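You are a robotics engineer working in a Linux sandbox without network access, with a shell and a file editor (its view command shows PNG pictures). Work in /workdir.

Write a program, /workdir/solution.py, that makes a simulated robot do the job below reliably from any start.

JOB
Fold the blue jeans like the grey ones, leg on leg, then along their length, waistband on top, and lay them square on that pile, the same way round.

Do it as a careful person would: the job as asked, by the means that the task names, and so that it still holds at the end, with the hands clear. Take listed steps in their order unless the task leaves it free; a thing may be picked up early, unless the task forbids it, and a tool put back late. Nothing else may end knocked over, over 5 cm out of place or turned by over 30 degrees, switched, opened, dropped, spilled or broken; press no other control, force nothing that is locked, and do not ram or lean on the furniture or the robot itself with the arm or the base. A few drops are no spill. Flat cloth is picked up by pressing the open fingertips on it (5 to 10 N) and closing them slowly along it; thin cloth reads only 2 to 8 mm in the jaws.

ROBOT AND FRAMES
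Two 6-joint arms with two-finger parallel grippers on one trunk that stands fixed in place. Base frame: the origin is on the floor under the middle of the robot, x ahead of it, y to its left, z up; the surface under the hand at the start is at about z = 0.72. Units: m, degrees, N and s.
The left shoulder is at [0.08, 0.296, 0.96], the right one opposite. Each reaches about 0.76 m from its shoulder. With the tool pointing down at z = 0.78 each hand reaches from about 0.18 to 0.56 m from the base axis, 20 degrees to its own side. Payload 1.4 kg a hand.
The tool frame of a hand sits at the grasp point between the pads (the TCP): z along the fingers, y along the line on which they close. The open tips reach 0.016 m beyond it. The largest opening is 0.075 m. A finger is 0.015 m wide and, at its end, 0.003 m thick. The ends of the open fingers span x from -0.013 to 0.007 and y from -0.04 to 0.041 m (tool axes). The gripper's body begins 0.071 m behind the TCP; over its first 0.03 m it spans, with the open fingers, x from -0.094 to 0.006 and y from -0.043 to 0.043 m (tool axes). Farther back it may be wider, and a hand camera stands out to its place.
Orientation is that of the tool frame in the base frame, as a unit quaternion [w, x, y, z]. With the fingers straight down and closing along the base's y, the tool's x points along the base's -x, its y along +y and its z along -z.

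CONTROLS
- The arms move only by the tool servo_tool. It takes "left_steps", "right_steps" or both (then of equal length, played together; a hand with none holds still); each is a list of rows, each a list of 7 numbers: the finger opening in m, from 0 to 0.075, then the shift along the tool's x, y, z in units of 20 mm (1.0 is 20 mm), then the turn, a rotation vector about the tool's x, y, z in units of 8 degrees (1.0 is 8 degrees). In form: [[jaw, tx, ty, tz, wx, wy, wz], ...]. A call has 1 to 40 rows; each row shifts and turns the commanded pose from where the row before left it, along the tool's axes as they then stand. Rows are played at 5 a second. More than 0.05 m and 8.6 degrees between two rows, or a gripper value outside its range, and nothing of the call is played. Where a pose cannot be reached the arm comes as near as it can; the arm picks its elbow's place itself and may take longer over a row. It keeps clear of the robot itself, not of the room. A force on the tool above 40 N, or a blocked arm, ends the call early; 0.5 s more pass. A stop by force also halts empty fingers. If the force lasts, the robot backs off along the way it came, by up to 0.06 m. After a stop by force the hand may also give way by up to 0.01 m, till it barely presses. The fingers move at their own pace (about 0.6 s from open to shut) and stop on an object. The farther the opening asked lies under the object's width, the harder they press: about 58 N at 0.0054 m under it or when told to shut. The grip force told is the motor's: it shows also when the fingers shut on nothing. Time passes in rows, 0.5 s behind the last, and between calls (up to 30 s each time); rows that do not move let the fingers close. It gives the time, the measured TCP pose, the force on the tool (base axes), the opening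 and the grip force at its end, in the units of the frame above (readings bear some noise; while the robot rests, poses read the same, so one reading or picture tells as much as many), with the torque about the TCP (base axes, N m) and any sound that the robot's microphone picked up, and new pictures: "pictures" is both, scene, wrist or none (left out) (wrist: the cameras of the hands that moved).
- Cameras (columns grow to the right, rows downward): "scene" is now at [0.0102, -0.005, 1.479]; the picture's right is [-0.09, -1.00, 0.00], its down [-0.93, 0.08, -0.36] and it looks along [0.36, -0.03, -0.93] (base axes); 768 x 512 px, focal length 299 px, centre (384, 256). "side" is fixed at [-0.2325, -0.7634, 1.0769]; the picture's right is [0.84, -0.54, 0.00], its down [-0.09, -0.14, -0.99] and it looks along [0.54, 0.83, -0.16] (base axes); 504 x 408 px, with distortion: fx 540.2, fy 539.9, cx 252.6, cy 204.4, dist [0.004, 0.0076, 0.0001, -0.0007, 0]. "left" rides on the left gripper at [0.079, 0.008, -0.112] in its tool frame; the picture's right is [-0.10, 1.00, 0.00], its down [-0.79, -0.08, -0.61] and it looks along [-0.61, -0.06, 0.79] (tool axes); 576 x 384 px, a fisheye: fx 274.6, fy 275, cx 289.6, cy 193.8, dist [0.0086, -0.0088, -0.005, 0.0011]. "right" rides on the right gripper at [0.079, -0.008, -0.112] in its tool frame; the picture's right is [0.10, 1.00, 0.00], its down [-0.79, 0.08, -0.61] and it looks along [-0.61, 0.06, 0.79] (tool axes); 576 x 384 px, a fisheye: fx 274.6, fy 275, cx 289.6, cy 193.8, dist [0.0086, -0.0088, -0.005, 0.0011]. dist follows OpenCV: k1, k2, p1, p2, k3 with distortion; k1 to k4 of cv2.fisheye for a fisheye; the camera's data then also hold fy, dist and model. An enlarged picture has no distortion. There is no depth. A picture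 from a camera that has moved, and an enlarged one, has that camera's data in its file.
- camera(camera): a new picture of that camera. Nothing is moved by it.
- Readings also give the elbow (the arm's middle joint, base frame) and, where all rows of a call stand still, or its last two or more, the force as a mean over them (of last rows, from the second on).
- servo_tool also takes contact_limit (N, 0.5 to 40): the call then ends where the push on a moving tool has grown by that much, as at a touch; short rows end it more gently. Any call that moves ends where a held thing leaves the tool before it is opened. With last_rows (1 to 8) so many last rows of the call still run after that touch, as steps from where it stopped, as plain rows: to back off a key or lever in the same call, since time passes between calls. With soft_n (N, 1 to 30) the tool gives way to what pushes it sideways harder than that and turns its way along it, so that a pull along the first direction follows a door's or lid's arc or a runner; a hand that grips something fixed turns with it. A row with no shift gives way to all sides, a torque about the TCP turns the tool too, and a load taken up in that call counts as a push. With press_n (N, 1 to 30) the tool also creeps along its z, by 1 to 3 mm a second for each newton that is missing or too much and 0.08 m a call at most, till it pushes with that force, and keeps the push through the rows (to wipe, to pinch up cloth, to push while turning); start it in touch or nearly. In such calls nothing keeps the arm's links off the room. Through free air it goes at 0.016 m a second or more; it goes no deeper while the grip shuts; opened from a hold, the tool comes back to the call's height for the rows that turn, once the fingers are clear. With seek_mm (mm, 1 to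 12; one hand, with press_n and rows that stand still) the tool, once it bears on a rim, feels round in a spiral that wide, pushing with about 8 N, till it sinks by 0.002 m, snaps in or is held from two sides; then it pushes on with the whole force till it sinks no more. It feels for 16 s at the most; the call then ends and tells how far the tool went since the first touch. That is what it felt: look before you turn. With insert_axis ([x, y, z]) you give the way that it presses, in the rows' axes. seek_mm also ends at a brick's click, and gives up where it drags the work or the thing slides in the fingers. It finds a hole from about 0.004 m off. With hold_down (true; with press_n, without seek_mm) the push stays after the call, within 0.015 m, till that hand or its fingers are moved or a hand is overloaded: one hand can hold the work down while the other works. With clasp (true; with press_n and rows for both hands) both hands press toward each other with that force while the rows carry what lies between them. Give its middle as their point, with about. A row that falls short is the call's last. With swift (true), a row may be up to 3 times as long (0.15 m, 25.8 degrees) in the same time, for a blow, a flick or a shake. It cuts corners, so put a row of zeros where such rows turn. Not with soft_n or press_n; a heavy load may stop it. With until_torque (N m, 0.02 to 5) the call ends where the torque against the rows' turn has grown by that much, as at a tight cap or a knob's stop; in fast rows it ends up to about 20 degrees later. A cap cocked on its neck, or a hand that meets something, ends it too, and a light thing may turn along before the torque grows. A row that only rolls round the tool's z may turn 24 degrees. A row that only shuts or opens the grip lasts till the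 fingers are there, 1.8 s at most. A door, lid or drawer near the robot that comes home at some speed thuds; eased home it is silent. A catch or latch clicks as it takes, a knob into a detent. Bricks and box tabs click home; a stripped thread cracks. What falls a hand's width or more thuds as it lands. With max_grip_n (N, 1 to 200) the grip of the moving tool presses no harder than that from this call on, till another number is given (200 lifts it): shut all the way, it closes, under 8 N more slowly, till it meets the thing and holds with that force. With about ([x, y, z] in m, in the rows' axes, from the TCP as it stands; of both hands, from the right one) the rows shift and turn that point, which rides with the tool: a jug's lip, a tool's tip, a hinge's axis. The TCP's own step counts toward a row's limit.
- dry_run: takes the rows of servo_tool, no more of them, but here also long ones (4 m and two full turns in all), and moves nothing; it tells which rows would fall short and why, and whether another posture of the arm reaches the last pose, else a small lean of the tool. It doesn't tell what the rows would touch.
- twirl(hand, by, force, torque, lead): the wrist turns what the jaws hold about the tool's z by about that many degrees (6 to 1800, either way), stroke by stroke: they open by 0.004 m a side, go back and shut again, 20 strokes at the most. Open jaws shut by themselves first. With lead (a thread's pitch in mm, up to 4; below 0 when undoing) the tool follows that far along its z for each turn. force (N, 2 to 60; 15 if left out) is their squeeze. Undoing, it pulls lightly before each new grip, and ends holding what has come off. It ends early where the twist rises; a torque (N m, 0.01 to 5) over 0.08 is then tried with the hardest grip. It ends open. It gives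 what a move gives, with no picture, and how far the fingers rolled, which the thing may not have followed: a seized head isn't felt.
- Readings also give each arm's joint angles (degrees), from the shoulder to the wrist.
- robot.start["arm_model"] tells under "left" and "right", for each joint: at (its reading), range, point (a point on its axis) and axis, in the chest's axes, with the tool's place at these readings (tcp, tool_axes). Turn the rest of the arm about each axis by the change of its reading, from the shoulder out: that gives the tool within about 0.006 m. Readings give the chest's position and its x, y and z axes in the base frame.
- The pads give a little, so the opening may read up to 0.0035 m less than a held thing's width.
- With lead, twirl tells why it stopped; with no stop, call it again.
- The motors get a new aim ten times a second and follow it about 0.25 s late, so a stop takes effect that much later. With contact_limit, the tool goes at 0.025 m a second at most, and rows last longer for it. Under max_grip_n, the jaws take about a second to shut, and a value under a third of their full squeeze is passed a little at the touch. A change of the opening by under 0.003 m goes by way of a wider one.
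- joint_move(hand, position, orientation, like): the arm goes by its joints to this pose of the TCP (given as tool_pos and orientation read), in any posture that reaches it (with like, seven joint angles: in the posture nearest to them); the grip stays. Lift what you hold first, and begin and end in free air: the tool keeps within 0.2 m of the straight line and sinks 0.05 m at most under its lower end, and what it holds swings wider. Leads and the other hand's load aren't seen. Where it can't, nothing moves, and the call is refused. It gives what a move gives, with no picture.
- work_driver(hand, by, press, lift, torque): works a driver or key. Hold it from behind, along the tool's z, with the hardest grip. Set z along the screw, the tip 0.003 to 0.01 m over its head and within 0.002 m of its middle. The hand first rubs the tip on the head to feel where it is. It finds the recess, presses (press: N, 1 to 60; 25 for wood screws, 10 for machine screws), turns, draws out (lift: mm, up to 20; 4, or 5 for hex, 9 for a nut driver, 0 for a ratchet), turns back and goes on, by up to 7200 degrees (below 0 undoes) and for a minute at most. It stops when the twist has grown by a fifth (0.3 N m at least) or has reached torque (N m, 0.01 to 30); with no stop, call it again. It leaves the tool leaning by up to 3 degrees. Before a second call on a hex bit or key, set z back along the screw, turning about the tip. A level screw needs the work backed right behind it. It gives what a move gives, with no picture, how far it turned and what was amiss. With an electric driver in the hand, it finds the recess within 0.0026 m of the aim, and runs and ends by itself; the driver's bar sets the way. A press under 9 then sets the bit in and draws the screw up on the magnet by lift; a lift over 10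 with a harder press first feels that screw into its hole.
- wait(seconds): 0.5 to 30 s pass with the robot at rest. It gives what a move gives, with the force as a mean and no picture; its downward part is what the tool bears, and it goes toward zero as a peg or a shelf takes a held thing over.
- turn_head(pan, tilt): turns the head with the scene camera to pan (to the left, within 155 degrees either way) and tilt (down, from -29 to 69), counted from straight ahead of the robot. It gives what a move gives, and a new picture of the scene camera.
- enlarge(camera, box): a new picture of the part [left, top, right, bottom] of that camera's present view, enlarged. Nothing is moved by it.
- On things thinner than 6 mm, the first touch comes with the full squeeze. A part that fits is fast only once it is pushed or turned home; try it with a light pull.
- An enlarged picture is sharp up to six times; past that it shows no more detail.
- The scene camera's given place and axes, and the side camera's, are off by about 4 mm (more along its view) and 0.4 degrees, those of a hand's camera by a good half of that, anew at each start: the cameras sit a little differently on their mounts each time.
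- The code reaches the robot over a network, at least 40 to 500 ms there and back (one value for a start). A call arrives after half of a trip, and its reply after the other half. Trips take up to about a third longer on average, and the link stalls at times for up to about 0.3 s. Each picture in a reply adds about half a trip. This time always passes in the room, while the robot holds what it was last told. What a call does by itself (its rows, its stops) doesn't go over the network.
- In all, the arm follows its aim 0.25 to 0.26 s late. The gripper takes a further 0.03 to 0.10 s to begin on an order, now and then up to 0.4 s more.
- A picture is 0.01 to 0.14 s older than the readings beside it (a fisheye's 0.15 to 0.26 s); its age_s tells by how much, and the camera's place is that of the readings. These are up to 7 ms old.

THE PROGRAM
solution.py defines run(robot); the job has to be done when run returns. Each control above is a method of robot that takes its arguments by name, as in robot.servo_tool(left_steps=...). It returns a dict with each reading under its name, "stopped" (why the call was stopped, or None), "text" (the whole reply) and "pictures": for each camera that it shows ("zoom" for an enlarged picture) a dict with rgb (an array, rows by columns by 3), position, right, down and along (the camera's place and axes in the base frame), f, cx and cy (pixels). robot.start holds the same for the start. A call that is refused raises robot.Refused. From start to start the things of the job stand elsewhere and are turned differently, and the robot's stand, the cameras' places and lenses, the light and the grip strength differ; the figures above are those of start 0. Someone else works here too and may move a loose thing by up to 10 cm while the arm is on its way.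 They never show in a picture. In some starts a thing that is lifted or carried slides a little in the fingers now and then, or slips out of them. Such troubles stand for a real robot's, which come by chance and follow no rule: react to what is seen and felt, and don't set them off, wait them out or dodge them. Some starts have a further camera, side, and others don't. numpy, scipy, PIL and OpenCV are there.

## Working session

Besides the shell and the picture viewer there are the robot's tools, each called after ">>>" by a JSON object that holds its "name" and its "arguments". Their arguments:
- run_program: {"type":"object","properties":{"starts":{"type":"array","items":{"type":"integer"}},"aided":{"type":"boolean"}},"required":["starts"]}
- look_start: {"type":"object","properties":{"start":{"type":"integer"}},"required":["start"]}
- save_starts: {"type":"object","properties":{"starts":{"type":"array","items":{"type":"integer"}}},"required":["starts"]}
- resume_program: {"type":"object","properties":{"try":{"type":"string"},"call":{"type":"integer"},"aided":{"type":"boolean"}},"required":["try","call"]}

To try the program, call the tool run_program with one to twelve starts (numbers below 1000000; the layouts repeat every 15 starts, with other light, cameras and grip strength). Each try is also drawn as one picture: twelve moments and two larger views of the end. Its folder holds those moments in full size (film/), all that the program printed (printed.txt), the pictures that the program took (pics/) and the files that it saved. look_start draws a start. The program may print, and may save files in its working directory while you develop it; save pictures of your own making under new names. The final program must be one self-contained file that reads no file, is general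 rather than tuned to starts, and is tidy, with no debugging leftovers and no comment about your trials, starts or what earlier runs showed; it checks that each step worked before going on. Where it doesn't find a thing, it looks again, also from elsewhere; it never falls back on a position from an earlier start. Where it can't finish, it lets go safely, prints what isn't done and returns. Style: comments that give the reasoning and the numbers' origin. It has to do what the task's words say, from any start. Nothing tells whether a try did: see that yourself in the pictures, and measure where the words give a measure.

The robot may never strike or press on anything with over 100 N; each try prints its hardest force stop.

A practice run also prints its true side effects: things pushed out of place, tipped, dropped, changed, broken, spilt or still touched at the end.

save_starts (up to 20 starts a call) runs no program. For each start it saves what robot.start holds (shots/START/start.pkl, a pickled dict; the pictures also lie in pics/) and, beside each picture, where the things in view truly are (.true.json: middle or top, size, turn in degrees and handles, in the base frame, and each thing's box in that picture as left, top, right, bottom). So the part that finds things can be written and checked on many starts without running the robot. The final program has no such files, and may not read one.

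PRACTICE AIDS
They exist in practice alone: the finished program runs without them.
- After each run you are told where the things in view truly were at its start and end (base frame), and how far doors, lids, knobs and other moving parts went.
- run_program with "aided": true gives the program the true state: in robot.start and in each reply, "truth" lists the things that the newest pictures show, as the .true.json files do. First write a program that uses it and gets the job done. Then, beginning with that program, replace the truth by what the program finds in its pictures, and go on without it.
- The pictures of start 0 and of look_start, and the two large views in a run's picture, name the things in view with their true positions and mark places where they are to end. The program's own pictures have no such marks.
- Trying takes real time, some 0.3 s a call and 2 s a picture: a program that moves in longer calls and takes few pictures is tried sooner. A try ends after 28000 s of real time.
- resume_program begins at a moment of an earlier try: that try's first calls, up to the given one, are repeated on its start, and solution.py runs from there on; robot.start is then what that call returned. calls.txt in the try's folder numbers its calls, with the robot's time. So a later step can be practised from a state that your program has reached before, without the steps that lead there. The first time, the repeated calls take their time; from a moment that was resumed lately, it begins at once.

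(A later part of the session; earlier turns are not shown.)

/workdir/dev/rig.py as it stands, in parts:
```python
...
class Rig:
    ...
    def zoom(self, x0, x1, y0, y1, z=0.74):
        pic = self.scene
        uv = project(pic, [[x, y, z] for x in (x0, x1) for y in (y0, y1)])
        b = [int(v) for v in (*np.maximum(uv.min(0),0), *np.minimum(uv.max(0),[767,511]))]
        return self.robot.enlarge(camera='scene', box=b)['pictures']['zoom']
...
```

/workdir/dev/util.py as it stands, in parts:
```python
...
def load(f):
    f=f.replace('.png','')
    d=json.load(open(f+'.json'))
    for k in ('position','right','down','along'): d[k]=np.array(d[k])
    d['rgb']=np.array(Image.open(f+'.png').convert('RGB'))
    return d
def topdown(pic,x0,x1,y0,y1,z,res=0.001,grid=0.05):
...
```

```bash
cd /workdir/dev; cat exp17.py; echo ------; cat exp15.py; echo -----; cat fake.py; echo ----; cat grid.py; echo ---; cat seq.py; echo ---; cat wr.py; cat mk.sh
```

```text
KEY={299.4:0,389.9:1,339.0:3,286.1:4,315.2:5,391.1:6,321.4:7,393.7:8,315.8:9,352.1:10,369.4:11,383.8:12,311.7:13,368.5:14}
def run(robot):
    import warnings; warnings.simplefilter('ignore')
    g=Rig(robot)
    k=KEY.get(round(robot.start['pictures']['scene']['f'],1),2)
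    V.update(sl=0.10,jl=0.05,rl=0,fl=1,inset=0.010,insr=0.010,dr0=0.025,rr=6,slack=0.01,dl=0.04,dr=0.035,z=0.012,YL=45,YR=45,lm=20,
             strokes=[(0.05,0.10),(0.095,0.125)],ssl=0.26,ssr=0.54,sroll=7,sforce=3)
    V.update({0:dict(),1:dict(rl=-3,sroll=3),3:dict(rl=3,YR=90,lm=30,sroll=12),4:dict(jl=0.04,YL=0,YR=0,lm=0),5:dict(rl=-3,YL=0,YR=90,sforce=1),6:dict(sl=0.115,rr=10,sroll=3),8:dict(rl=3),9:dict(sl=0.09,YL=90,YR=90,lm=30,sforce=6),10:dict(rl=-3,fl=0,sl=0.11,rr=3),11:dict(sl=0.115,rl=3,dr0=0.03),13:dict(jl=0.065,sl=0.11,sroll=12),14:dict(YL=20,YR=70,lm=30,sroll=0)}.get(k,{}))
    robot.turn_head(pan=-5,tilt=60)
    v=look(g,False,'flat'); sh=flat_shape(v.blue)
    try:
        log('legs'); fold_legs(g,sh)
    except Again as e: log('GAVE UP',e); g.still(HANDS,[0.05]*3)
    look(g,tag='end')
------
KEY={299.4:0,389.9:1,339.0:3,286.1:4,315.2:5,391.1:6,321.4:7,393.7:8,315.8:9,352.1:10,369.4:11,383.8:12,311.7:13,368.5:14}
def run(robot):
    import warnings; warnings.simplefilter('ignore')
    g=Rig(robot)
    k=KEY.get(round(robot.start['pictures']['scene']['f'],1),2)
    V.update(sl=0.085,inset=0.010,dl=0.04,dr=0.04,yend=1,endslack=0.008,z=0.012,nudge=0.035,open=0.02,gain=1,
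             dh=0.025,zh=0.012,oh=0.03,nh=0.035,dw=0.035,over=0.02,tw=0,gw=1,ow=0.04,nw=0.02,tc=0.005,dc=0.055)
    V.update({0:{},1:dict(open=0.012,dh=0.02),2:dict(),3:dict(nudge=0.05,oh=0.015),4:dict(z=0.008,nh=0.05,dw=0.028),5:dict(open=0.03,dc=0.045),7:dict(yend=0,dh=0.03),8:dict(),9:dict(dl=0.03,dr=0.03,nudge=0.025,dc=0.045),11:dict(z=0.018,zh=0.02),13:dict(inset=0.008,dh=0.018),14:dict(sl=0.075,dw=0.028)}.get(k,{}))
    robot.turn_head(pan=-5,tilt=60)
    v=look(g,False,'flat'); sh=flat_shape(v.blue); pile=pile_of(v); log('pile',*pile)
    try:
        log('legs'); fold_legs(g,sh)
        v=look(g,tag='legs'); sh=strip_shape(v.blue,sh.head)
        log('hems',round(sh.length,3),round(sh.head,1),[np.ptp(sh.across(sh.s0+s)) for s in (0.03,0.1,0.2,0.3,0.45,0.68)]); fold_hems(g,sh,0.54)
        v=look(g,tag='hems'); sh=strip_shape(v.blue,sh.head,0.42)
        log('waist',round(sh.length,3),round(sh.head,1)); fold_waist(g,sh)
        v=look(g,tag='waist'); sh=strip_shape(v.blue,sh.head,0.15,0.85)
        log('carry',round(sh.length,3),round(np.ptp(sh.t),3),round(sh.head,1)); carry(g,sh,pile)
    except Again as e: log('GAVE UP',e); g.still(HANDS,[0.05]*3)
    look(g,tag='end')
-----
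"""Kinematic stand-in for the robot: catches crashes and unreachable poses before a real try."""
import sys,pickle,glob,importlib.util
from util import *
class Fake:
    class Refused(Exception): pass
    def __init__(s,k,M):
        s.start=pickle.load(open(f'/workdir/shots/{k}/start.pkl','rb')); s.r=dict(s.start); s.M=M; s.t=0; s.n=0
        g=glob.glob(f'/workdir/runs/013_start{k}/pics/00[1-9]_scene.png')
        s.pic=load(g[0])
    def out(s):
        s.n+=1; s.r=dict(s.r); s.r.update(time=s.t,stopped=None,text='',pictures=dict(s.start['pictures'],scene=s.pic,zoom=s.pic)); return s.r
    def servo_tool(s,left_steps=None,right_steps=None,**kw):
        s.r=dict(s.r)
        for h,rows in (('left',left_steps),('right',right_steps)):
            if rows is None: continue
            assert 1<=len(rows)<=40
            p=np.array(s.r[h+'_tool_pos']); R=rot_of(s.r[h+'_orientation'])
            for r in rows:
                assert 0<=r[0]<=0.075 and np.linalg.norm(r[1:4])<=2.5 and np.linalg.norm(r[4:])*8<=8.6,r
                p=p+R@np.array(r[1:4])*0.02; R=R@Rot.from_rotvec(np.radians(np.array(r[4:])*8)).as_matrix()
            q=Rot.from_matrix(R).as_quat(); s.r[h+'_tool_pos']=list(p); s.r[h+'_orientation']=[q[3],*q[:3]]; s.r[h+'_gripper_width']=max(r[0],0.005); s.r[h+'_grip_force']=50; n=len(rows)
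        s.t+=0.2*n+0.7
        return s.out()
    def camera(s,**k): return s.out()
    turn_head=enlarge=wait=dry_run=camera
if __name__=='__main__':
    sp=importlib.util.spec_from_file_location('sol','/workdir/solution.py'); M=importlib.util.module_from_spec(sp); sp.loader.exec_module(M); real=M.edge_ahead; M.edge_ahead=lambda *a,**k: real(*a,**k)*0+0.001
    for k in sys.argv[1:]:
        f=Fake(int(k),M); M.run(f); print('start',k,'time',round(f.t),'calls',f.n)
----
# grid.py run idx cols res [halfx] : the idx-th zoom of each start, top-down, centred on the blue
from util import *
import sys,re,os
R=sys.argv[1]; idx=int(sys.argv[2]); cols=int(sys.argv[3]); res=float(sys.argv[4]); hx=float(sys.argv[5]) if len(sys.argv)>5 else 0.15; hy=float(sys.argv[6]) if len(sys.argv)>6 else 0.39
z=float(sys.argv[7]) if len(sys.argv)>7 else 0.73
ds=sorted(glob.glob(f'/workdir/runs/{R}_*'),key=lambda d:int(re.findall(r'start(\d+)',d)[0]))
ims=[]
for d in ds:
    fs=sorted(glob.glob(d+'/pics/*zoom.png'))
    if not -len(fs)<=idx<len(fs): continue
    p=load(fs[idx]); b=blueness(p['rgb']); w=np.median(b[b<-0.45]); v,u=np.nonzero(cv2.erode((b>w+0.87).astype(np.uint8),np.ones((7,7))))
    r=p['along']+np.outer((u-p['cx'])/p['f'],p['right'])+np.outer((v-p['cy'])/p['f'],p['down'])
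    q=p['position']+r*((z-p['position'][2])/r[:,2:]); c=np.percentile(q,[0.5,99.5],axis=0).mean(0)
    a=topdown(p,c[0]-hx,c[0]+hx,c[1]-hy,c[1]+hy,z,res,grid=0)[:int(2*hx/res)-1,:int(2*hy/res)-1]
    a=np.clip(a*(125/np.median(a[a>0])),0,255).astype(np.uint8); cv2.putText(a,re.findall(r'start(\d+)',d)[0],(a.shape[1]-75,22),0,0.6,(255,255,255),2); ims.append(np.pad(a,((0,2),(0,2),(0,0))))
while len(ims)%cols: ims.append(ims[0]*0)
Image.fromarray(np.vstack([np.hstack(ims[i:i+cols]) for i in range(0,len(ims),cols)])).save('/workdir/pics/m.png')
---
# seq.py run [res] [first] : one row per start, one column per look (top-down crops of the scene pictures' zooms)
from util import *
import sys,re,os
R=sys.argv[1]; res=float(sys.argv[2]) if len(sys.argv)>2 else 0.003; first=int(sys.argv[3]) if len(sys.argv)>3 else 1
ds=sorted(glob.glob(f'/workdir/runs/{R}_*'),key=lambda d:int(re.findall(r'start(\d+)',d)[0])); print([os.path.basename(d) for d in ds])
rows=[]
for d in ds:
    ims=[]
    for f in sorted(glob.glob(d+'/pics/*zoom.png'))[first:]:
        p=load(f); b=blueness(p['rgb']); w=np.median(b[b<-0.45]); v,u=np.nonzero(cv2.erode((b>w+0.87).astype(np.uint8),np.ones((7,7))))
        if len(u)==0: u=v=np.array([300])
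        r=p['along']+np.outer((u-p['cx'])/p['f'],p['right'])+np.outer((v-p['cy'])/p['f'],p['down'])
        q=p['position']+r*((0.73-p['position'][2])/r[:,2:])
        lo,hi=np.percentile(q,[0.5,99.5],axis=0); c=(lo+hi)/2; hy=(hi[1]-lo[1])/2+0.04
        a=topdown(p,c[0]-0.2,c[0]+0.2,c[1]-hy,c[1]+hy,0.73,res,grid=0)[:int(0.4/res)-1]
        ims.append(np.clip(a*(125/np.median(a[a>0])) ,0,255).astype(np.uint8)); ims.append(np.full((a.shape[0],3,3),255,np.uint8))
    if ims: rows.append(np.hstack(ims))
W=max(r.shape[1] for r in rows)
Image.fromarray(np.vstack([np.pad(r,((0,3),(0,W-r.shape[1]),(0,0))) for r in rows])).save('/workdir/pics/m.png')
---
# wr.py cols run start:stage:hand:idx ... : crops of wrist pictures; stage = number of zooms before it
import sys,glob,os
from PIL import Image,ImageDraw
cols=int(sys.argv[1]); R=sys.argv[2]; ims=[]
for a in sys.argv[3:]:
    s,st,h,ix=a.split(':'); fs=sorted(glob.glob(f'/workdir/runs/{R}_start{s}/pics/*.png')); n=0; L=[]
    for f in fs:
        if f.endswith('zoom.png'): n+=1
        elif n==int(st) and f.endswith({'l':'left.png','r':'right.png'}[h]) and '/000_' not in f: L.append(f)
    for i in ix.split(','):
        im=Image.open(L[int(i)]).convert('RGB').crop((110,20,470,280)).point(lambda v:min(255,int(v*1.35))); ImageDraw.Draw(im).text((4,4),f'{s} st{st} {i}',fill='yellow'); ims.append(im)
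W=Image.new('RGB',(360*cols,260*((len(ims)+cols-1)//cols)))
for k,i in enumerate(ims): W.paste(i,(k%cols*360,k//cols*260))
W.save('/workdir/pics/m.png')
#!/bin/bash
cd /workdir/dev; cat base.py rig.py see.py job.py $1 > ../solution.py; python3 -m py_compile ../solution.py
```

View /workdir/start0/pics/000_scene.png

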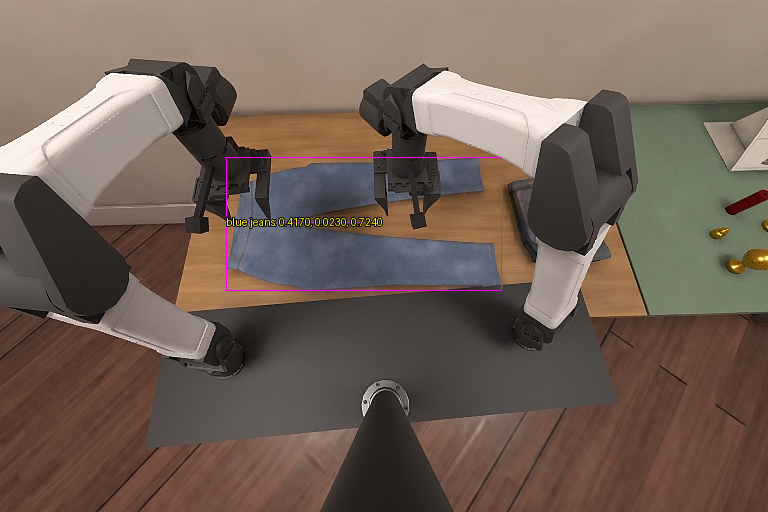

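```bash
cd /workdir/dev; ls ../runs | tail -30; for s in 0 1 5 8 13; do echo == $s; cut -c1-170 ../runs/023_start$s/log.txt | head -40; done
```

```text
020_start4
020_start5
020_start7
020_start8
020_start9
021_start0
022_start0
022_start1
022_start10
022_start11
022_start12
022_start13
022_start14
022_start3
022_start4
022_start5
022_start6
022_start9
023_start0
023_start1
023_start10
023_start11
023_start13
023_start14
023_start3
023_start4
023_start5
023_start6
023_start8
023_start9
== 0
TRUE flat [0.417 0.023 0.724] [[0.301, 0.391, 0.732], [0.194, -0.32, 0.729], [0.599, -0.343, 0.729], [0.577, 0.376, 0.728]] 0.739 None None
legs
  settle l [0.0105 0.013 ] F [-0.6 -0.1  8.1] tq 0.08 err [-1. -3.  1.] lean 20
  settle r [0.0055 0.001 ] F [-5.3  1.   8.7] tq 0.17 err [-3.  2. -3.] lean 20
  settle l [-0.0015 -0.003 ] F [-0.2 -1.5  8.8] tq 0.21 err [-4.  1.  1.] lean 20
  settle r [-0.001   0.0015] F [ 4.2 -0.8  9.9] tq 0.23 err [-2.  3. -2.] lean 20
  w ['left', 'right'] [0.003  0.0025] [7.1 5.7] [0.0028 0.0025]
  MISS ['left', 'right']
  settle l [-0.001 -0.022] F [-5.6 -0.3 11.1] tq 0.25 err [-3. -0.  1.] lean 20
  settle r [-0.004  -0.0025] F [-2.1  0.6  8.6] tq 0.18 err [-3. -2. -3.] lean 20
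  settle l [ 0.0045 -0.003 ] F [ 1.5 -0.1  9. ] tq 0.13 err [-3. -1.  0.] lean 20
  settle l [ 0.0005 -0.0035] F [-3.3 -0.9 11.6] tq 0.19 err [-3.  0.  0.] lean 20
  w ['left', 'right'] [0.0041 0.0019] [7.8 7.1] [0.0041 0.0019]
  MISS ['right']
  settle r [ 0.0015 -0.003 ] F [-0.5  0.1  9.9] tq 0.16 err [-4. -1. -3.] lean 20
  w ['right'] [0.002] [8.] [0.002]
  MISS ['right']
  settle r [0.0015 0.003 ] F [ 4.7 -0.2 13. ] tq 0.32 err [-3.  1. -3.] lean 20
  w ['right'] [0.0025] [7.6] [0.0021]
  MISS ['right']
GAVE UP no grip
still  t=57.4 L [0.595 0.259 0.742] err [-4.  1. -1.] [1. 1. 0.] F [ 4.8  0.  -2.5] w 0.0494 
still  t=57.4 R [ 0.591 -0.327  0.739] err [-3. -3. -5.] [-0.  1. -1.] F [-0.2 -0.5 -3. ] w 0.0501 
TRUE end [0.425 0.015 0.724] [[0.332, 0.385, 0.731], [0.191, -0.318, 0.728], [0.609, -0.342, 0.732], [0.604, 0.333, 0.725]] 0.748 None None
== 1
TRUE flat [0.417 0.023 0.724] [[0.301, 0.391, 0.732], [0.194, -0.32, 0.729], [0.599, -0.343, 0.729], [0.577, 0.376, 0.728]] 0.739 None None
legs
  settle l [0.0135 0.0185] F [-3.6  0.2  7. ] tq -0.07 err [-4. -4. -5.] lean 20
  settle r [ 0.0105 -0.004 ] F [ 0.2 -0.6  8.8] tq 0.16 err [-4.  0. -0.] lean 20
  settle l [-0.006 -0.005] F [ 0.  -1.6  6. ] tq 0.00 err [-3. -0. -6.] lean 20
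  settle r [ 0.     -0.0025] F [ 4.9 -1.9 11. ] tq 0.26 err [-4. -1. -0.] lean 20
  settle l [ 0.001  -0.0005] F [0.1 1.2 7.2] tq 0.00 err [-3. -3. -5.] lean 20
  w ['left', 'right'] [0.0034 0.0015] [5.8 6.5] [0.0034 0.0015]
  MISS ['right']
  settle r [ 0.0005 -0.0065] F [ 2.1 -0.2 10.6] tq 0.17 err [-5. -1. -1.] lean 20
  settle r [ 0.0005 -0.005 ] F [ 4.   0.6 12.8] tq 0.32 err [-5. -2. -1.] lean 20
  w ['right'] [0.0021] [8.6] [0.0021]
  MISS ['right']
  settle r [0.0065 0.004 ] F [-4.6  0.7 11.5] tq 0.18 err [-7. -0. -1.] lean 20
  settle r [-0.0015 -0.001 ] F [-0.7  1.8 11.7] tq 0.19 err [-4. -1. -1.] lean 20
  w ['right'] [0.0023] [9.2] [0.0022]
  MISS ['right']
  settle r [-0.001  0.003] F [-4.1  2.5 11.3] tq 0.15 err [-3.  0. -1.] lean 20
  w ['right'] [0.0047] [8.8] [0.002]
  MISS ['right']
GAVE UP no grip
still  t=66.4 L [0.591 0.278 0.741] err [-3. -2. -2.] [0. 1. 0.] F [-0.8  0.7 -2.4] w 0.0504 
still  t=66.4 R [ 0.598 -0.323  0.739] err [-4. -2. -4.] [-0.  1. -1.] F [ 3.2 -0.7 -2.2] w 0.0497 
TRUE end [0.423 0.019 0.724] [[0.316, 0.389, 0.732], [0.192, -0.319, 0.728], [0.611, -0.335, 0.733], [0.59, 0.353, 0.725]] 0.74 None None
== 5
TRUE flat [ 0.417 -0.048  0.724] [[0.301, 0.32, 0.732], [0.194, -0.391, 0.729], [0.599, -0.414, 0.729], [0.577, 0.305, 0.728]] 0.739 None None
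legs
  settle l [ 0.02  -0.007] F [0.8 1.2 8.7] tq -0.10 err [-3. -3.  4.] lean 20
  settle r [0.024 0.008] F [ 1.3 -1.2  8.8] tq 0.09 err [-2.  1. -3.] lean 20
  settle l [ 0.006  -0.0025] F [ 1.2 -0.7 11.1] tq -0.13 err [-2. -2.  4.] lean 20
  settle r [-0.002  0.004] F [-0.6  0.9  7.8] tq 0.10 err [-2.  1. -3.] lean 20
  settle l [ 0.0005 -0.001 ] F [ 4.2 -2.2 12.3] tq -0.15 err [-1. -3.  4.] lean 20
  w ['left', 'right'] [0.0002 0.0055] [8.  2.9] [0.0002 0.0016]
  MISS ['left', 'right']
  settle l [-0.0025  0.0025] F [ 5.7 -0.2 12.3] tq -0.20 err [ 2. -1.  3.] lean 20
  settle r [ 0.0045 -0.002 ] F [-5.9  1.8  9.3] tq 0.15 err [-3.  2. -4.] lean 20
  settle r [-0.0005 -0.001 ] F [ 2.1 -0.7  8.2] tq 0.20 err [-3.  3. -3.] lean 22
  w ['left', 'right'] [0.     0.0048] [6.7 2.6] [0.     0.0019]
  MISS ['left', 'right']
  settle l [-0.0025  0.003 ] F [-4.3  0.8 11.1] tq -0.12 err [-1. -1.  3.] lean 20
  settle r [ 0.007 -0.007] F [0.4 0.8 9.6] tq 0.12 err [-4.  1. -4.] lean 22
  settle r [ 0.001 -0.005] F [-0.2 -0.3  9.3] tq 0.12 err [-3.  0. -3.] lean 22
  w ['left', 'right'] [0.0001 0.0045] [7.3 3.8] [0.0001 0.0017]
  MISS ['left', 'right']
  settle l [-0.002  0.006] F [ 5.5 -1.3 14.1] tq -0.19 err [-0. -2.  3.] lean 20
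  settle r [ 0.007  -0.0045] F [-6.6  1.9 10.5] tq 0.16 err [-4.  2. -4.] lean 22
  settle r [ 0.001 -0.005] F [-1.8 -0.8 11. ] tq 0.18 err [-4.  1. -4.] lean 24
  w ['left', 'right'] [0.     0.0016] [7.3 4.7] [0.     0.0016]
  MISS ['left', 'right']
GAVE UP no grip
still  t=64.3 L [0.595 0.2   0.738] err [-3.  1. -5.] [0. 1. 0.] F [ 8.7 -1.6 -2.2] w 0.05 
still  t=64.3 R [ 0.612 -0.378  0.736] err [-4. -0. -7.] [ 0.  1. -1.] F [ 4.4 -2.4 -4.1] w 0.0504 
TRUE end [ 0.42  -0.041  0.723] [[0.3, 0.32, 0.731], [0.193, -0.391, 0.728], [0.617, -0.39, 0.73], [0.566, 0.314, 0.726]] 0.74 None None
== 8
TRUE flat [0.523 0.059 0.724] [[0.407, 0.426, 0.732], [0.3, -0.285, 0.729], [0.705, -0.308, 0.729], [0.683, 0.411, 0.728]] 0.739 None None
legs
  settle l [0.014  0.0255] F [-1.5 -0.6 11.1] tq 0.22 err [ 4. -2. 13.] lean 39
  settle r [0.037  0.0035] F [-2.6 -0.4  7.2] tq 0.09 err [-7.  1. -7.] lean 37
  settle l [-0.0185 -0.003 ] F [ 0.2 -1.  10.2] tq 0.15 err [ 6. -1. 14.] lean 41
  settle r [0.0015 0.0045] F [-11.5   0.8   7.5] tq 0.13 err [-4.  2. -7.] lean 43
  settle l [ 0.005 -0.001] F [-1.2  0.9 11.9] tq 0.29 err [ 7. -0. 12.] lean 37
  settle l [ 0.0045 -0.001 ] F [-2.4  0.2 10.8] tq 0.19 err [ 4. -0. 13.] lean 39
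  w ['left', 'right'] [0.     0.0023] [8.9 4.2] [0.     0.0023]
  MISS ['left', 'right']
  settle l [ 0.0125 -0.011 ] F [-0.6  0.  11.9] tq 0.25 err [ 6. -1. 13.] lean 39
  settle r [-0.0155  0.0045] F [-4.2  1.3  8.4] tq 0.14 err [-7.  1. -7.] lean 43
  settle l [ 0.002 -0.009] F [-5.2 -0.9 11.6] tq 0.27 err [ 7. -0. 14.] lean 42
  settle r [0.0015 0.002 ] F [-1.2  0.7  8.8] tq 0.19 err [-8.  0. -7.] lean 41
  w ['left', 'right'] [0.0001 0.0032] [7.9 3.8] [0.0001 0.0032]
  MISS ['left', 'right']
  settle l [ 0.0205 -0.0175] F [-3.1 -1.5 12.8] tq 0.25 err [ 5. -2. 13.] lean 42
  settle r [0.0065 0.012 ] F [-0.3  0.6 10. ] tq 0.21 err [-5.  0. -7.] lean 41
  settle l [ 0.0025 -0.0125] F [-4.6 -0.6 12.1] tq 0.29 err [ 8. -1. 15.] lean 46
  settle r [0.009 0.001] F [-4.4  1.2  9.6] tq 0.18 err [-7.  0. -7.] lean 43
  settle l [ 0.0115 -0.0005] F [-10.3  -0.7  11.7] tq 0.27 err [ 8.  1. 15.] lean 46
  settle r [-0.0095 -0.002 ] F [0. 0. 9.] tq 0.20 err [-5. -0. -7.] lean 43
  settle l [0.0065 0.001 ] F [-6.9 -0.4 11.2] tq 0.18 err [11. -1. 15.] lean 46
  settle r [ 0.0025 -0.001 ] F [-9.9 -0.4 10.3] tq 0.11 err [-8. -1. -7.] lean 43
  w ['left', 'right'] [0.     0.0021] [8.9 4.8] [0.     0.0021]
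  MISS ['left', 'right']
  settle l [ 0.022  -0.0105] F [-7.2 -0.9 13.1] tq 0.24 err [ 8. -2. 14.] lean 46
  settle r [0.0025 0.0085] F [-3.3  0.9 10.5] tq 0.19 err [-6.  0. -8.] lean 43
  settle l [-0.0075 -0.015 ] F [-8.9 -0.4 12.5] tq 0.20 err [12. -2. 17.] lean 49
  settle r [ 0.0095 -0.0005] F [-13.4   1.4  12.2] tq 0.21 err [-6. -1. -8.] lean 43
  settle l [0.018 0.011] F [-4.2  0.  12.2] tq 0.24 err [11. -2. 15.] lean 47
  settle r [-0.003 -0.002] F [-2.2  1.1  8.8] tq 0.13 err [-5. -1. -7.] lean 43
  settle l [-0.0115 -0.004 ] F [-3.3 -0.7 11.5] tq 0.21 err [14. -3. 17.] lean 51
  w ['left', 'right'] [0.    0.001] [8.4 5.1] [0.    0.001]
  MISS ['left', 'right']
GAVE UP no grip
still  t=99.6 L [0.751 0.298 0.75 ] err [6. 1. 7.] [ 0. -7. -0.] F [ 4.8  0.5 -1.8] w 0.0502 
still  t=99.6 R [ 0.712 -0.306  0.732] err [ -5.  -5. -11.] [-0.  1. -1.] F [-0.2 -1.1 -0.1] w 0.0501 
TRUE end [0.562 0.049 0.723] [[0.518, 0.43, 0.731], [0.274, -0.247, 0.728], [0.7, -0.323, 0.728], [0.781, 0.36, 0.725]] 0.739 None None
== 13
TRUE flat [0.417 0.023 0.724] [[0.301, 0.391, 0.732], [0.194, -0.32, 0.729], [0.599, -0.343, 0.729], [0.577, 0.376, 0.728]] 0.739 None None
legs
  settle l [-0.003   0.0025] F [ 2.5 -0.1  8.7] tq 0.24 err [-3. -2. -4.] lean 20
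  settle r [0.013  0.0065] F [ 3.2 -1.8  9.7] tq 0.13 err [-1. -1.  2.] lean 21
  settle r [0.0035 0.006 ] F [2.7 0.5 9.8] tq 0.20 err [-4.  0.  2.] lean 20
  settle r [-0.0025 -0.0015] F [ 6.5 -0.6 11. ] tq 0.27 err [ 0. -3.  3.] lean 21
  w ['left', 'right'] [0.0062 0.0029] [5.1 6.8] [0.0036 0.0029]
  MISS ['right']
  settle r [ 0.0015 -0.002 ] F [-6.4  0.5  9.8] tq 0.13 err [-2. -3.  2.] lean 20
  w ['right'] [0.0027] [8.2] [0.0021]
  MISS ['right']
  settle r [0.001  0.0055] F [ 3.9  0.1 11.6] tq 0.24 err [-0. -3.  2.] lean 20
  settle r [0.001 0.001] F [ 2.6 -0.2 12.5] tq 0.24 err [-2. -4.  2.] lean 20
  w ['right'] [0.0024] [8.4] [0.0024]
  off [-0.0054 -0.0009 -0.    ] [ 0.0125 -0.0202  0.    ]
down   t=57.1 L [0.3   0.274 0.731] err [-4. -2. -1.] [-0.  1.  0.] F [ 1.5 -1.2  4.7] w 0.0036 
down   t=57.1 R [ 0.251 -0.315  0.731] err [-5.  2. -1.] [ 0.  0. -0.] F [0.  1.  3.5] w 0.0027 
TRUE end [0.308 0.021 0.726] [[0.263, 0.364, 0.737], [0.194, -0.318, 0.728], [0.32, -0.335, 0.726], [0.424, 0.377, 0.731]] 0.747 None None
```

```bash
cd /workdir/dev; sed -n 1,100p job_old.py; for r in 020 022; do for d in ../runs/${r}_*; do echo "== $d"; awk '/^legs/{f=1} /^down/{f=0} f' $d/log.txt | grep -E "settle l|  w |MISS" | cut -c1-130; done; done
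```

```text
BASE = {h: P(0.06, 0.3 * SIDE[h], 0) for h in HANDS}
def turned(R, axis, deg): return Rot.from_rotvec(np.asarray(axis, float) * np.radians(deg)).as_matrix() @ R
def tilt(R, lean, toward): return turned(R, heading(toward - 90), lean)

def reach(g, h, tip, R, toward=None, lean=0.0):
    """R leaned as little as needed for the arm to reach tip"""
    arm = g.hand[h].arm
    if toward is None:
        d = tip - BASE[h]; toward = np.degrees(np.arctan2(d[1], d[0]))
    lean = min(lean, (tip[0] - 0.285) / 0.06 * 25) if abs(tip[1]) < 0.5 and tip[0] < 0.36 else lean
    for l in np.r_[np.arange(lean, 44, 2.0), 44]:
        Rl = tilt(R, l, toward)
        if arm.ik(tip, Rl, None, 55)[2] < 1: return Rl
    log('   unreachable', h, tip.round(3))
    return Rl

def look(g, zoom=True):
    g.park()
    pic = g.robot.camera(camera='scene')['pictures']['scene']
    g.scene = pic
    v = View(pic)
    if zoom:
        g.zoom(GX[v.blue].min() - 0.05, GX[v.blue].max() + 0.05, GY[v.blue].min() - 0.05, GY[v.blue].max() + 0.05)
    return v

def settle(g, grips, force=5):
    hs = list(grips)
    for h in hs: g.hand[h].jaw = grips[h]['jaw']; grips[h]['plan'] = grips[h]['at'].copy()
    g.unpark(hs)
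    g.go(**{h: (grips[h]['at'] + up(0.05), grips[h]['R']) for h in hs}, tag='')
    for k in range(4):
        paths = {h: [(q['at'] + up(z), q['R']) for z in (0.025, 0.014, 0.006, 0, 0, 0, 0)] for h, q in grips.items()}
        r = g.play(paths, None, {h: [up(-f) for f in (0, 0, 0, 0, 3, force, force)] for h in hs}, pictures='wrist')
        ok = True
        for h, q in grips.items():
            tip = g.tip(h)[0]
            e = edge_ahead(r['pictures'][h], tip, q['out']) - q['inset']
            l = edge_ahead(r['pictures'][h], tip + q['probe'], q['side'], 0.005, 0.05) if 'side' in q else 0.0
            log('  settle', h[0], 'edge %.3f side %.3f' % (e, l), 'F', r[h + '_force'], 'err', ((tip - q['at']) * 1000).round(0), 'z %.3f' % tip[2], 'lean %.0f' % np.degrees(np.arccos(-g.tip(h)[1][2, 2])))
            q['fix'] = q['out'] * np.clip(e, -0.03, 0.03) + q.get('side', 0) * np.clip(l, -0.03, 0.03)
            q['seen'] = tip + q['fix'] - q['plan']; q['seen'][2] = 0
            if abs(e) < q.get('tol', 0.003) and abs(l) < 0.007: q['fix'] *= 0
            else: ok = False
        if ok or k == 3: break
        g.go(**{h: (q['at'] + up(0.02), q['R']) for h, q in grips.items()}, step=0.012, tag='')
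        for h, q in grips.items():
            q['at'] = q['at'] + q['fix']
            if 'pose' in q: q['R'] = q['pose'](q['at'])

def shut(g, grips, speed=0.006):
    hs = list(grips)
    n = int(np.ceil(max(q['jaw'] for q in grips.values()) / speed))
    u = np.r_[np.arange(1, n + 1) / n, 1, 1]
    paths = {h: [(q['at'] - q['out'] * q.get('follow', 0) * q['jaw'] / 2 * a + up(-0.0003 * (k % 2 == 0)), q['R']) for k, a in enumerate(u)] for h, q in grips.items()}
    r = g.play(paths, {h: list(q['jaw'] * (1 - u)) for h, q in grips.items()}, pictures='wrist')
    log('  w', [r[h + '_gripper_width'] for h in hs])
    for h in hs: grips[h]['held'] = paths[h][-1][0]

def let_go(g, hs, to=0.04, force=0, away=None):
    if force: g.play({h: [g.hand[h].aim] * 2 for h in hs}, None, {h: [up(-force)] * 2 for h in hs})
    log('  w before release', [g.last[h + '_gripper_width'] for h in hs])
    g.close(hs, 0.01, to, tag='')
    g.go(**{h: (g.hand[h].aim[0] + (up(0.06) if away is None else away), g.hand[h].aim[1]) for h in hs}, step=0.02, tag='')

def fold_legs(g, sh, V):
    edge = lambda s: sh.across(sh.s0 + s)[1] - sh.mid
    yaw = sh.head + 90
    S = {'left': V['sl'], 'right': sh.length - 0.036}
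    yl = np.degrees(np.arctan2(edge(V['sl'] + 0.02) - edge(V['sl'] - 0.02), 0.04))
    grips = {}
    for h, y, inset, sign in (('left', yaw + yl, V['inset'], -1), ('right', yaw, V['insr'], 1)):
        at = sh.at(sh.s0 + S[h], sh.mid + edge(S[h]) - inset, 0.003)
        pose = lambda p, h=h, y=y: reach(g, h, p, tool_axes(y), y, 20)
        grips[h] = dict(at=at, R=pose(at), pose=pose, out=heading(y), inset=inset, jaw=V['jaw'], side=sh.S * sign, gap=V['sl'] if h == 'left' else 0.036)
        t = sh.mid + edge(0.02 if h == 'left' else sh.length - 0.02) - 0.025
        grips[h]['probe'] = sh.at(sh.along(t)[int(sign > 0)], t, 0.003) - at
    settle(g, grips); shut(g, grips)
    off = {h: grips[h]['seen'].copy() for h in HANDS}
    log('  off', off['left'], off['right'])
    J = lambda h, ds, t, z: sh.at(sh.s0 + S[h] + ds, sh.mid + t, z) + off[h]
    T = {h: edge(S[h]) - grips[h]['inset'] for h in HANDS}
    land = {'left': T['left'] - V['dl'], 'right': T['right'] - V['dr']}
    end = {h: reach(g, h, J(h, 0, -land[h], 0.01), tool_axes(y), 0, V['lean']) for h, y in (('left', yaw - yl * V['yend']), ('right', yaw))}
    Rm = lambda h, u: blend((0, grips[h]['R']), (0, end[h]), u)[1]
    sk = V['slack']
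    L = [(J('left', 0.004, T['left'] - 0.02, 0.05), Rm('left', 0))]; R = [(J('right', -0.018 - sk, T['right'] - 0.022, 0.06), Rm('right', 0))]
    ts = [(0.61, 0.115), (0.25, 0.135), (-0.1, 0.125), (-0.355, 0.105), (-0.58, 0.075), (-0.76, 0.045)]
    for k, (th, (t, z)) in enumerate(zip([45, 70, 92, 110, 130, 152], ts)):
        c, s = np.cos(np.radians(th)), np.sin(np.radians(th)); u = (k + 1) / 6
        rl = T['left'] - 0.012 - (V['dl'] - 0.012) * u
        L.append((J('left', 0.004, rl * c, 0.003 + 0.95 * rl * s), Rm('left', u)))
        R.append((J('right', -0.018 - sk, t * T['right'], z), Rm('right', u)))
    r = g.go(left=L, right=R, tag='', step=0.025, rest=2, opts=dict(pictures='wrist'))
    log('  w', [r[h + '_gripper_width'] for h in HANDS])
    goal = {}
    for h in HANDS:
        tip = g.tip(h)[0]; spot = J(h, 0, -edge(S[h]), 0.004)
        e = edge_ahead(r['pictures'][h], spot, -sh.T, 0.008, 0.04)
        sd = grips[h]['side']
== ../runs/020_start0
  settle l edge 0.006 side 0.013 F [2.3 0.2 9.5] tq -0.24 err [ 0. -3.  1.] z 0.724 lean 20
  settle l edge 0.002 side -0.004 F [-2.1  0.1  9.1] tq -0.16 err [-3.  1.  1.] z 0.724 lean 20
  w ['left', 'right'] [0.0035 0.0038]
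  w ['left', 'right'] [0.0034 0.0037]
  w [0.0034 0.0037] None
== ../runs/020_start1
  settle l edge 0.009 side 0.024 F [ 2.2 -0.1  6.3] tq -0.11 err [-3. -3. -4.] z 0.719 lean 20
  settle l edge -0.006 side -0.002 F [0.9 0.  5.9] tq -0.06 err [-3. -1. -4.] z 0.719 lean 20
  settle l edge -0.001 side -0.002 F [-1.2  1.   6.6] tq -0.14 err [-3. -1. -4.] z 0.719 lean 19
  w ['left', 'right'] [0.0038 0.002 ]
  w ['left', 'right'] [0.0037 0.002 ]
  MISS ['right']
  w ['right'] [0.0046]
  w ['right'] [0.0046]
  w [0.0035 0.0046] None
== ../runs/020_start11
  settle l edge -0.009 side -0.016 F [0.6 0.5 8.6] tq -0.22 err [-2. -4.  1.] z 0.724 lean 34
  settle l edge 0.000 side -0.004 F [-6.5  0.3  9.8] tq -0.22 err [-1. -3.  0.] z 0.723 lean 32
  w ['left', 'right'] [0.0001 0.0075]
  w ['left', 'right'] [0.0001 0.0035]
  MISS ['left']
  settle l edge 0.005 side -0.002 F [-4.2  0.7  9.6] tq -0.11 err [-4. -1. -1.] z 0.722 lean 32
  settle l edge 0.002 side -0.003 F [ 3.7 -0.4 10.5] tq -0.23 err [ 2. -2. -1.] z 0.722 lean 33
  w ['left'] [0.0042]
  w ['left'] [0.0041]
  w [0.0038 0.0035] None
== ../runs/020_start13
  settle l edge 0.000 side 0.007 F [1.6 0.6 7.7] tq -0.14 err [-3. -4. -5.] z 0.718 lean 20
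  w ['left', 'right'] [0.0056 0.0057]
  w ['left', 'right'] [0.0019 0.0036]
  MISS ['left']
  settle l edge 0.002 side -0.003 F [1.7 0.  9.6] tq 0.14 err [-4. -3. -5.] z 0.718 lean 19
  w ['left'] [0.0038]
  w ['left'] [0.0033]
  w [0.0027 0.0036] None
== ../runs/020_start14
  settle l edge -0.015 side -0.002 F [-4.3  0.2  6.9] tq -0.08 err [-2. -1. -1.] z 0.722 lean 28
  settle l edge -0.000 side 0.000 F [-2.1  0.8  9.9] tq -0.21 err [-3. -2. -1.] z 0.722 lean 26
  w ['left', 'right'] [0.     0.0053]
  w ['left', 'right'] [0.     0.0037]
  MISS ['left']
  settle l edge 0.005 side -0.000 F [-1.3  0.6  9.4] tq 0.09 err [-4. -3. -3.] z 0.720 lean 25
  settle l edge 0.002 side -0.000 F [ 0.2 -2.9  8.8] tq 0.17 err [-4. -3. -3.] z 0.720 lean 25
  w ['left'] [0.0051]
  w ['left'] [0.0049]
  w [0.0046 0.0034] None
== ../runs/020_start2
  settle l edge 0.000 side -0.008 F [ 3.5 -1.7 11. ] tq -0.23 err [ 1. -3.  6.] z 0.729 lean 35
  w ['left', 'right'] [0.0003 0.0038]
  w ['left', 'right'] [0.     0.0038]
  MISS ['left']
  settle l edge 0.009 side -0.011 F [-1.6 -0.3 12.1] tq -0.20 err [ 0. -4.  5.] z 0.728 lean 35
  settle l edge 0.003 side -0.009 F [-1.1  0.8 10.8] tq -0.16 err [-0. -1.  5.] z 0.728 lean 36
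  w ['left'] [0.0029]
  w ['left'] [0.0029]
  w [0.0029 0.0038] None
== ../runs/020_start3
  settle l edge -0.010 side 0.013 F [ 0.9  0.  11.3] tq -0.24 err [-1. -2.  7.] z 0.730 lean 34
  settle l edge -0.002 side 0.000 F [ 3.7 -0.6 11.3] tq -0.26 err [2. 0. 7.] z 0.730 lean 33
  w ['left', 'right'] [0.0033 0.0051]
  w ['left', 'right'] [0.0033 0.0047]
  w [0.0036 0.0047] None
== ../runs/020_start4
  settle l edge 0.003 side 0.006 F [-0.8  0.2  8.6] tq -0.19 err [-2. -1.  3.] z 0.726 lean 24
  w ['left', 'right'] [0.0059 0.0032]
  w ['left', 'right'] [0.0018 0.0032]
  MISS ['left']
  settle l edge 0.003 side -0.004 F [ 4.3 -0.4 11.8] tq 0.20 err [-1. -2.  2.] z 0.725 lean 24
  w ['left'] [0.0034]
  w ['left'] [0.0034]
  w [0.0034 0.0032] None
== ../runs/020_start5
  settle l edge 0.017 side -0.008 F [ 2.8  0.6 10.3] tq -0.16 err [-3. -4.  5.] z 0.728 lean 20
  settle l edge 0.006 side -0.005 F [ 4.6 -1.1 13. ] tq -0.22 err [-4. -3.  5.] z 0.728 lean 20
  settle l edge 0.002 side -0.003 F [ 3.6  0.  11.2] tq -0.18 err [-3. -2.  5.] z 0.728 lean 20
  w ['left', 'right'] [0.     0.0082]
  w ['left', 'right'] [0.     0.0034]
  MISS ['left']
  settle l edge -0.001 side -0.003 F [-3.6  1.4 10.8] tq -0.13 err [-0. -2.  4.] z 0.727 lean 20
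  w ['left'] [0.0063]
  w ['left'] [0.0056]
  w [0.0037 0.0035] None
== ../runs/020_start7
  settle l edge 0.002 side 0.034 F [ 1.  -1.6  8.1] tq 0.08 err [-3. -3. -4.] z 0.719 lean 20
  settle l edge -0.008 side -0.005 F [-2.2 -0.3  7.8] tq -0.01 err [-4.  2. -4.] z 0.719 lean 20
  settle l edge -0.001 side 0.005 F [0.1 0.4 8. ] tq 0.03 err [-3. -2. -4.] z 0.719 lean 20
  w ['left', 'right'] [0.0063 0.005 ]
  w ['left', 'right'] [0.0026 0.0049]
  w [0.0026 0.0049] None
== ../runs/020_start8
  settle l edge 0.018 side 0.032 F [-12.7  -0.6  12.1] tq 0.11 err [ 3. -2. 12.] z 0.735 lean 39
  settle l edge -0.018 side 0.001 F [ 1.8 -1.6 10.2] tq 0.20 err [ 7. -1. 14.] z 0.737 lean 42
  settle l edge 0.007 side -0.002 F [-5.1 -0.2 12.2] tq 0.29 err [ 3.  0. 12.] z 0.735 lean 39
  settle l edge -0.001 side -0.000 F [ 1.2  0.1 12. ] tq 0.21 err [ 5. -1. 13.] z 0.736 lean 39
  w ['left', 'right'] [0.0022 0.0019]
  w ['left', 'right'] [0.0018 0.0019]
  MISS ['left', 'right']
  settle l edge 0.018 side -0.003 F [-7.8  0.  13.4] tq -0.18 err [ 6. -3. 12.] z 0.735 lean 40
  settle l edge 0.003 side -0.004 F [-7.1 -0.4 12.5] tq -0.28 err [ 5. -2. 14.] z 0.737 lean 44
  w ['left', 'right'] [0.0056 0.0024]
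  w ['left', 'right'] [0.0055 0.0024]
  w [0.0053 0.0024] None
== ../runs/020_start9
  settle l edge -0.008 side 0.019 F [-4.1  0.8  7.1] tq 0.08 err [-1. -3. -1.] z 0.722 lean 26
  settle l edge -0.003 side -0.003 F [ 0.6 -1.6  8.5] tq 0.09 err [-3.  1. -1.] z 0.722 lean 24
  w ['left', 'right'] [0.0038 0.0063]
  w ['left', 'right'] [0.0034 0.003 ]
  w [0.003  0.0031] None
== ../runs/022_start0
  settle l edge 0.007 side 0.015 F [2.1 0.  9.3] tq -0.22 err [ 0. -3.  1.] z 0.724 lean 20
  settle l edge -0.001 side -0.004 F [-2.8 -0.5  8.4] tq -0.10 err [-2.  1.  1.] z 0.724 lean 20
  w ['left', 'right'] [0.0033 0.0037] [58.3 57.8]
  w ['left', 'right'] [0.0033 0.0037] [57.8 58.4]
  w [0.0032 0.0029] None
== ../runs/022_start1
  settle l edge 0.009 side 0.024 F [1.4 0.  6.8] tq -0.12 err [-3. -4. -4.] z 0.719 lean 20
  settle l edge -0.007 side -0.002 F [ 1.9 -1.4  6.8] tq -0.10 err [-3. -1. -4.] z 0.719 lean 20
  settle l edge -0.001 side -0.002 F [-1.6  0.4  6.1] tq -0.09 err [-2. -1. -4.] z 0.719 lean 20
  w ['left', 'right'] [0.0046 0.0029] [13.2  4. ]
  w ['left', 'right'] [0.0045 0.003 ] [12.9  3.8]
  w [0.0038 0.003 ] None
== ../runs/022_start10
  settle l edge -0.005 side 0.003 F [-2.9  0.6  9.1] tq -0.13 err [-1. -3.  3.] z 0.726 lean 20
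  settle l edge -0.003 side 0.000 F [ 4.2 -0.3 10.6] tq -0.20 err [-0. -4.  3.] z 0.726 lean 20
  w ['left', 'right'] [0.0038 0.0051] [0.1 6.1]
  w ['left', 'right'] [0.0043 0.0051] [0.1 4.4]
  MISS ['left']
  settle l edge 0.002 side -0.005 F [ 3.8 -0.2 12.7] tq -0.09 err [-3.  2.  1.] z 0.724 lean 19
  w ['left'] [0.0058] [7.9]
  w ['left'] [0.0054] [8.2]
  w [0.0053 0.005 ] None
== ../runs/022_start11
  settle l edge -0.006 side -0.015 F [0.9 0.4 9. ] tq -0.26 err [-2. -5.  1.] z 0.724 lean 34
  settle l edge -0.001 side -0.004 F [-4.6  0.   9.1] tq -0.15 err [-2. -4.  1.] z 0.724 lean 32
  w ['left', 'right'] [0.002  0.0044] [0.1 9. ]
  w ['left', 'right'] [0.0017 0.0044] [0.1 8.4]
  MISS ['left']
  settle l edge 0.004 side -0.001 F [-5.1  0.2  9.4] tq -0.06 err [-4. -3. -1.] z 0.722 lean 32
  w ['left'] [0.0099] [23.2]
  w ['left'] [0.0096] [21.8]
  w [0.0094 0.0044] None
== ../runs/022_start12
  settle l edge 0.008 side 0.012 F [-2.9  0.8  8.2] tq -0.11 err [-4. -2. -1.] z 0.722 lean 20
  settle l edge -0.002 side -0.000 F [-3.6  0.3  8.3] tq -0.14 err [-5.  1. -1.] z 0.722 lean 20
  w ['left', 'right'] [0.0056 0.0041] [21.5  5.8]
  w ['left', 'right'] [0.0057 0.0038] [20.6  4.2]
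  w [0.0053 0.0038] None
== ../runs/022_start13
  settle l edge -0.001 side 0.006 F [1.  0.7 7.1] tq -0.12 err [-2. -3. -4.] z 0.719 lean 20
  w ['left', 'right'] [0.0051 0.0045] [14.9 18.7]
  w ['left', 'right'] [0.0051 0.0045] [15.  18.4]
  w [0.0045 0.0044] None
== ../runs/022_start14
  settle l edge -0.016 side 0.002 F [-2.5 -0.4  6.5] tq -0.07 err [-2. -3. -1.] z 0.722 lean 30
  settle l edge -0.002 side -0.003 F [-2.1  0.8 10.4] tq -0.24 err [-1. -1. -2.] z 0.721 lean 28
  w ['left', 'right'] [0.0001 0.0045] [35.3  9.5]
  w ['left', 'right'] [0.0022 0.0044] [ 0.1 10. ]
  MISS ['left']
  settle l edge 0.005 side 0.000 F [-3.1  0.1  9.3] tq 0.10 err [-4. -4. -3.] z 0.720 lean 25
  settle l edge -0.003 side -0.002 F [ 1.2 -0.5 10.9] tq 0.05 err [-3. -3. -3.] z 0.720 lean 27
  w ['left'] [0.0048] [9.1]
  w ['left'] [0.0043] [7.3]
  w [0.0042 0.0044] None
== ../runs/022_start3
  settle l edge -0.003 side 0.000 F [-5.8  0.3 10.8] tq -0.19 err [-3. -0.  6.] z 0.729 lean 30
  w ['left', 'right'] [0.0052 0.0044] [15.  13.9]
  w ['left', 'right'] [0.0051 0.0044] [14.3 14.4]
  w [0.0048 0.0044] None
== ../runs/022_start4
  settle l edge 0.004 side 0.004 F [-4.5 -0.2 10.5] tq -0.29 err [-3. -1.  3.] z 0.726 lean 24
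  w ['left', 'right'] [0.003  0.0046] [ 0.  16.6]
  w ['left', 'right'] [0.0033 0.0046] [ 0.1 17.1]
  MISS ['left']
  settle l edge 0.002 side 0.002 F [-8.3 -1.8 11. ] tq 0.17 err [-2. -2.  2.] z 0.725 lean 24
  w ['left'] [0.0033] [37.6]
  w ['left'] [0.0033] [37.1]
  w [0.0036 0.0047] None
== ../runs/022_start5
  settle l edge 0.018 side -0.008 F [-2.1  1.8  9.6] tq -0.13 err [-4. -4.  5.] z 0.728 lean 20
  settle l edge 0.004 side -0.004 F [ 4.2 -1.2 12.3] tq -0.18 err [-1. -3.  5.] z 0.728 lean 20
  w ['left', 'right'] [0.003  0.0047] [ 0.1 10.8]
  w ['left', 'right'] [0.0038 0.0046] [ 0.  11.1]
  MISS ['left']
  settle l edge 0.003 side -0.003 F [-6.1  1.9 10.7] tq -0.15 err [-0. -2.  4.] z 0.727 lean 20
  w ['left'] [0.0058] [20.]
  w ['left'] [0.0045] [13.2]
  w [0.0045 0.0046] None
== ../runs/022_start6
  settle l edge 0.001 side 0.000 F [2.6 1.1 9.9] tq -0.34 err [-5. -1.  2.] z 0.725 lean 23
  w ['left', 'right'] [0.0022 0.0046] [0.1 9.4]
  w ['left', 'right'] [0.0028 0.0046] [0.1 9.7]
  MISS ['left']
  settle l edge 0.004 side 0.002 F [-7.9  1.1 11.1] tq -0.12 err [-3. -3. -0.] z 0.723 lean 24
  settle l edge 0.001 side -0.003 F [-3.3  0.9 10.4] tq -0.12 err [-3. -1.  0.] z 0.723 lean 24
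  w ['left'] [0.0051] [16.1]
  w ['left'] [0.005] [14.9]
  w [0.0049 0.0046] None
== ../runs/022_start9
  settle l edge -0.007 side 0.009 F [ 0.9 -0.1  7.4] tq 0.11 err [-1. -3. -1.] z 0.722 lean 24
  settle l edge -0.003 side -0.002 F [-1.1 -1.2  7.2] tq 0.14 err [-2.  1. -0.] z 0.723 lean 22
  w ['left', 'right'] [0.0038 0.0045] [2.1 6.1]
  w ['left', 'right'] [0.0028 0.0046] [0. 5.]
  MISS ['left']
  settle l edge 0.002 side -0.012 F [-8.4  0.5 11.1] tq -0.24 err [-4. -3. -0.] z 0.723 lean 22
  w ['left'] [0.0034] [0.1]
  w ['left'] [0.0034] [0.]
  MISS ['left']
  settle l edge 0.010 side -0.003 F [ 1.  -1.   9.3] tq 0.12 err [-12.   1. -12.] z 0.723 lean 18
  settle l edge 0.003 side -0.005 F [ 4.8 -0.9  9. ] tq 0.08 err [-13.   1. -12.] z 0.723 lean 20
  w ['left'] [0.0055] [17.3]
  w ['left'] [0.0052] [16.3]
  w [0.0051 0.0031] stopped in row 18 (right hand): the held thing left the tool; the commanded pose is now the measured one
```

```bash
cd /workdir/dev; python3 - <<'E'
from util import *
ims=[]
for s in (10,13):
    fs=sorted(glob.glob(f'/workdir/runs/023_start{s}/pics/*zoom.png'))
    row=[]
    for f in fs:
        p=load(f); a=topdown(p,0.17,0.47,-0.40,0.42,0.73,0.0011,grid=0); row.append(np.clip(a*1.3,0,255).astype(np.uint8))
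    ims.append(np.hstack(row))
Image.fromarray(np.vstack(ims)).save('/workdir/pics/m.png')
E
cat util.py; cut -c1-150 ../runs/023_start10/log.txt
```

```text
from base import *
import json,glob
from PIL import Image
np.set_printoptions(precision=4,suppress=True,linewidth=200)
def load(f):
    f=f.replace('.png','')
    d=json.load(open(f+'.json'))
    for k in ('position','right','down','along'): d[k]=np.array(d[k])
    d['rgb']=np.array(Image.open(f+'.png').convert('RGB'))
    return d
def topdown(pic,x0,x1,y0,y1,z,res=0.001,grid=0.05):
    X,Y=np.meshgrid(np.arange(x1,x0,-res),np.arange(y1,y0,-res),indexing='ij')
    uv=project(pic,np.stack([X,Y,np.full_like(X,z)],-1)).astype(np.float32)-0.5
    im=cv2.remap(pic['rgb'],uv[...,0],uv[...,1],cv2.INTER_CUBIC)
    if grid:
        for x in np.arange(np.ceil(x0/grid)*grid,x1,grid):
            for y in np.arange(np.ceil(y0/grid)*grid,y1,grid):
                cv2.circle(im,(int(round((y1-y)/res)),int(round((x1-x)/res))),1,(255,255,0),-1)
        for x in np.arange(np.ceil(x0/0.1)*0.1,x1,0.1): cv2.putText(im,'%.1f'%x,(0,int((x1-x)/res)+4),0,0.4,(255,255,0))
        for y in np.arange(np.ceil(y0/0.1)*0.1,y1,0.1): cv2.putText(im,'%.1f'%y,(int((y1-y)/res)-12,12),0,0.4,(255,255,0))
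    return im
TRUE flat [0.417 0.023 0.724] [[0.301, 0.391, 0.732], [0.194, -0.32, 0.729], [0.599, -0.343, 0.729], [0.577, 0.376, 0.728]] 0.739 None None
legs
  settle l [0.0005 0.005 ] F [-1.8  0.5  8.7] tq -0.14 err [-1. -3.  1.] lean 20
  settle r [-0.0015 -0.002 ] F [-1.2 -0.9  8.1] tq 0.11 err [-6.  2. -3.] lean 19
  w ['left', 'right'] [0.0001 0.0017] [9.4 7.4] [0.     0.0017]
  MISS ['left', 'right']
  settle l [-0.0035  0.004 ] F [ 1.4 -0.4 10.5] tq -0.12 err [-3. -4.  1.] lean 20
  settle r [-0.0025 -0.0075] F [3.1 0.3 8.5] tq 0.09 err [-6.  1. -3.] lean 19
  settle r [-0.0015 -0.0065] F [-8.  -0.4  9.8] tq 0.04 err [-4. -2. -3.] lean 19
  settle r [0.     0.0005] F [ 2.2 -0.8  9.2] tq 0.14 err [-6. -1. -3.] lean 19
  w ['left', 'right'] [0.0042 0.0031] [10.6  7.9] [0.0039 0.0029]
  MISS ['left']
  settle l [-0.0065 -0.0005] F [ 4.2 -1.5 12.7] tq -0.26 err [-2. -4.  1.] lean 20
  settle l [ 0.    -0.001] F [ 2.9 -0.3 12.3] tq -0.21 err [-3. -3.  1.] lean 20
  w ['left'] [0.0038] [9.3] [0.0038]
  off [-0.0085 -0.0063  0.    ] [-0.0084  0.0104 -0.    ]
down   t=54.5 L [0.309 0.291 0.731] err [-8. -6. -1.] [-1.  2.  1.] F [ 0.  -2.6  3.8] w 0.0032 
down   t=54.5 R [ 0.227 -0.28   0.731] err [-8.  8. -1.] [1. 1. 0.] F [0.2 2.7 3.7] w 0.0029 
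TRUE end [0.318 0.038 0.727] [[0.305, 0.396, 0.749], [0.216, -0.317, 0.728], [0.336, -0.327, 0.724], [0.438, 0.387, 0.734]] 0.754 None None
```

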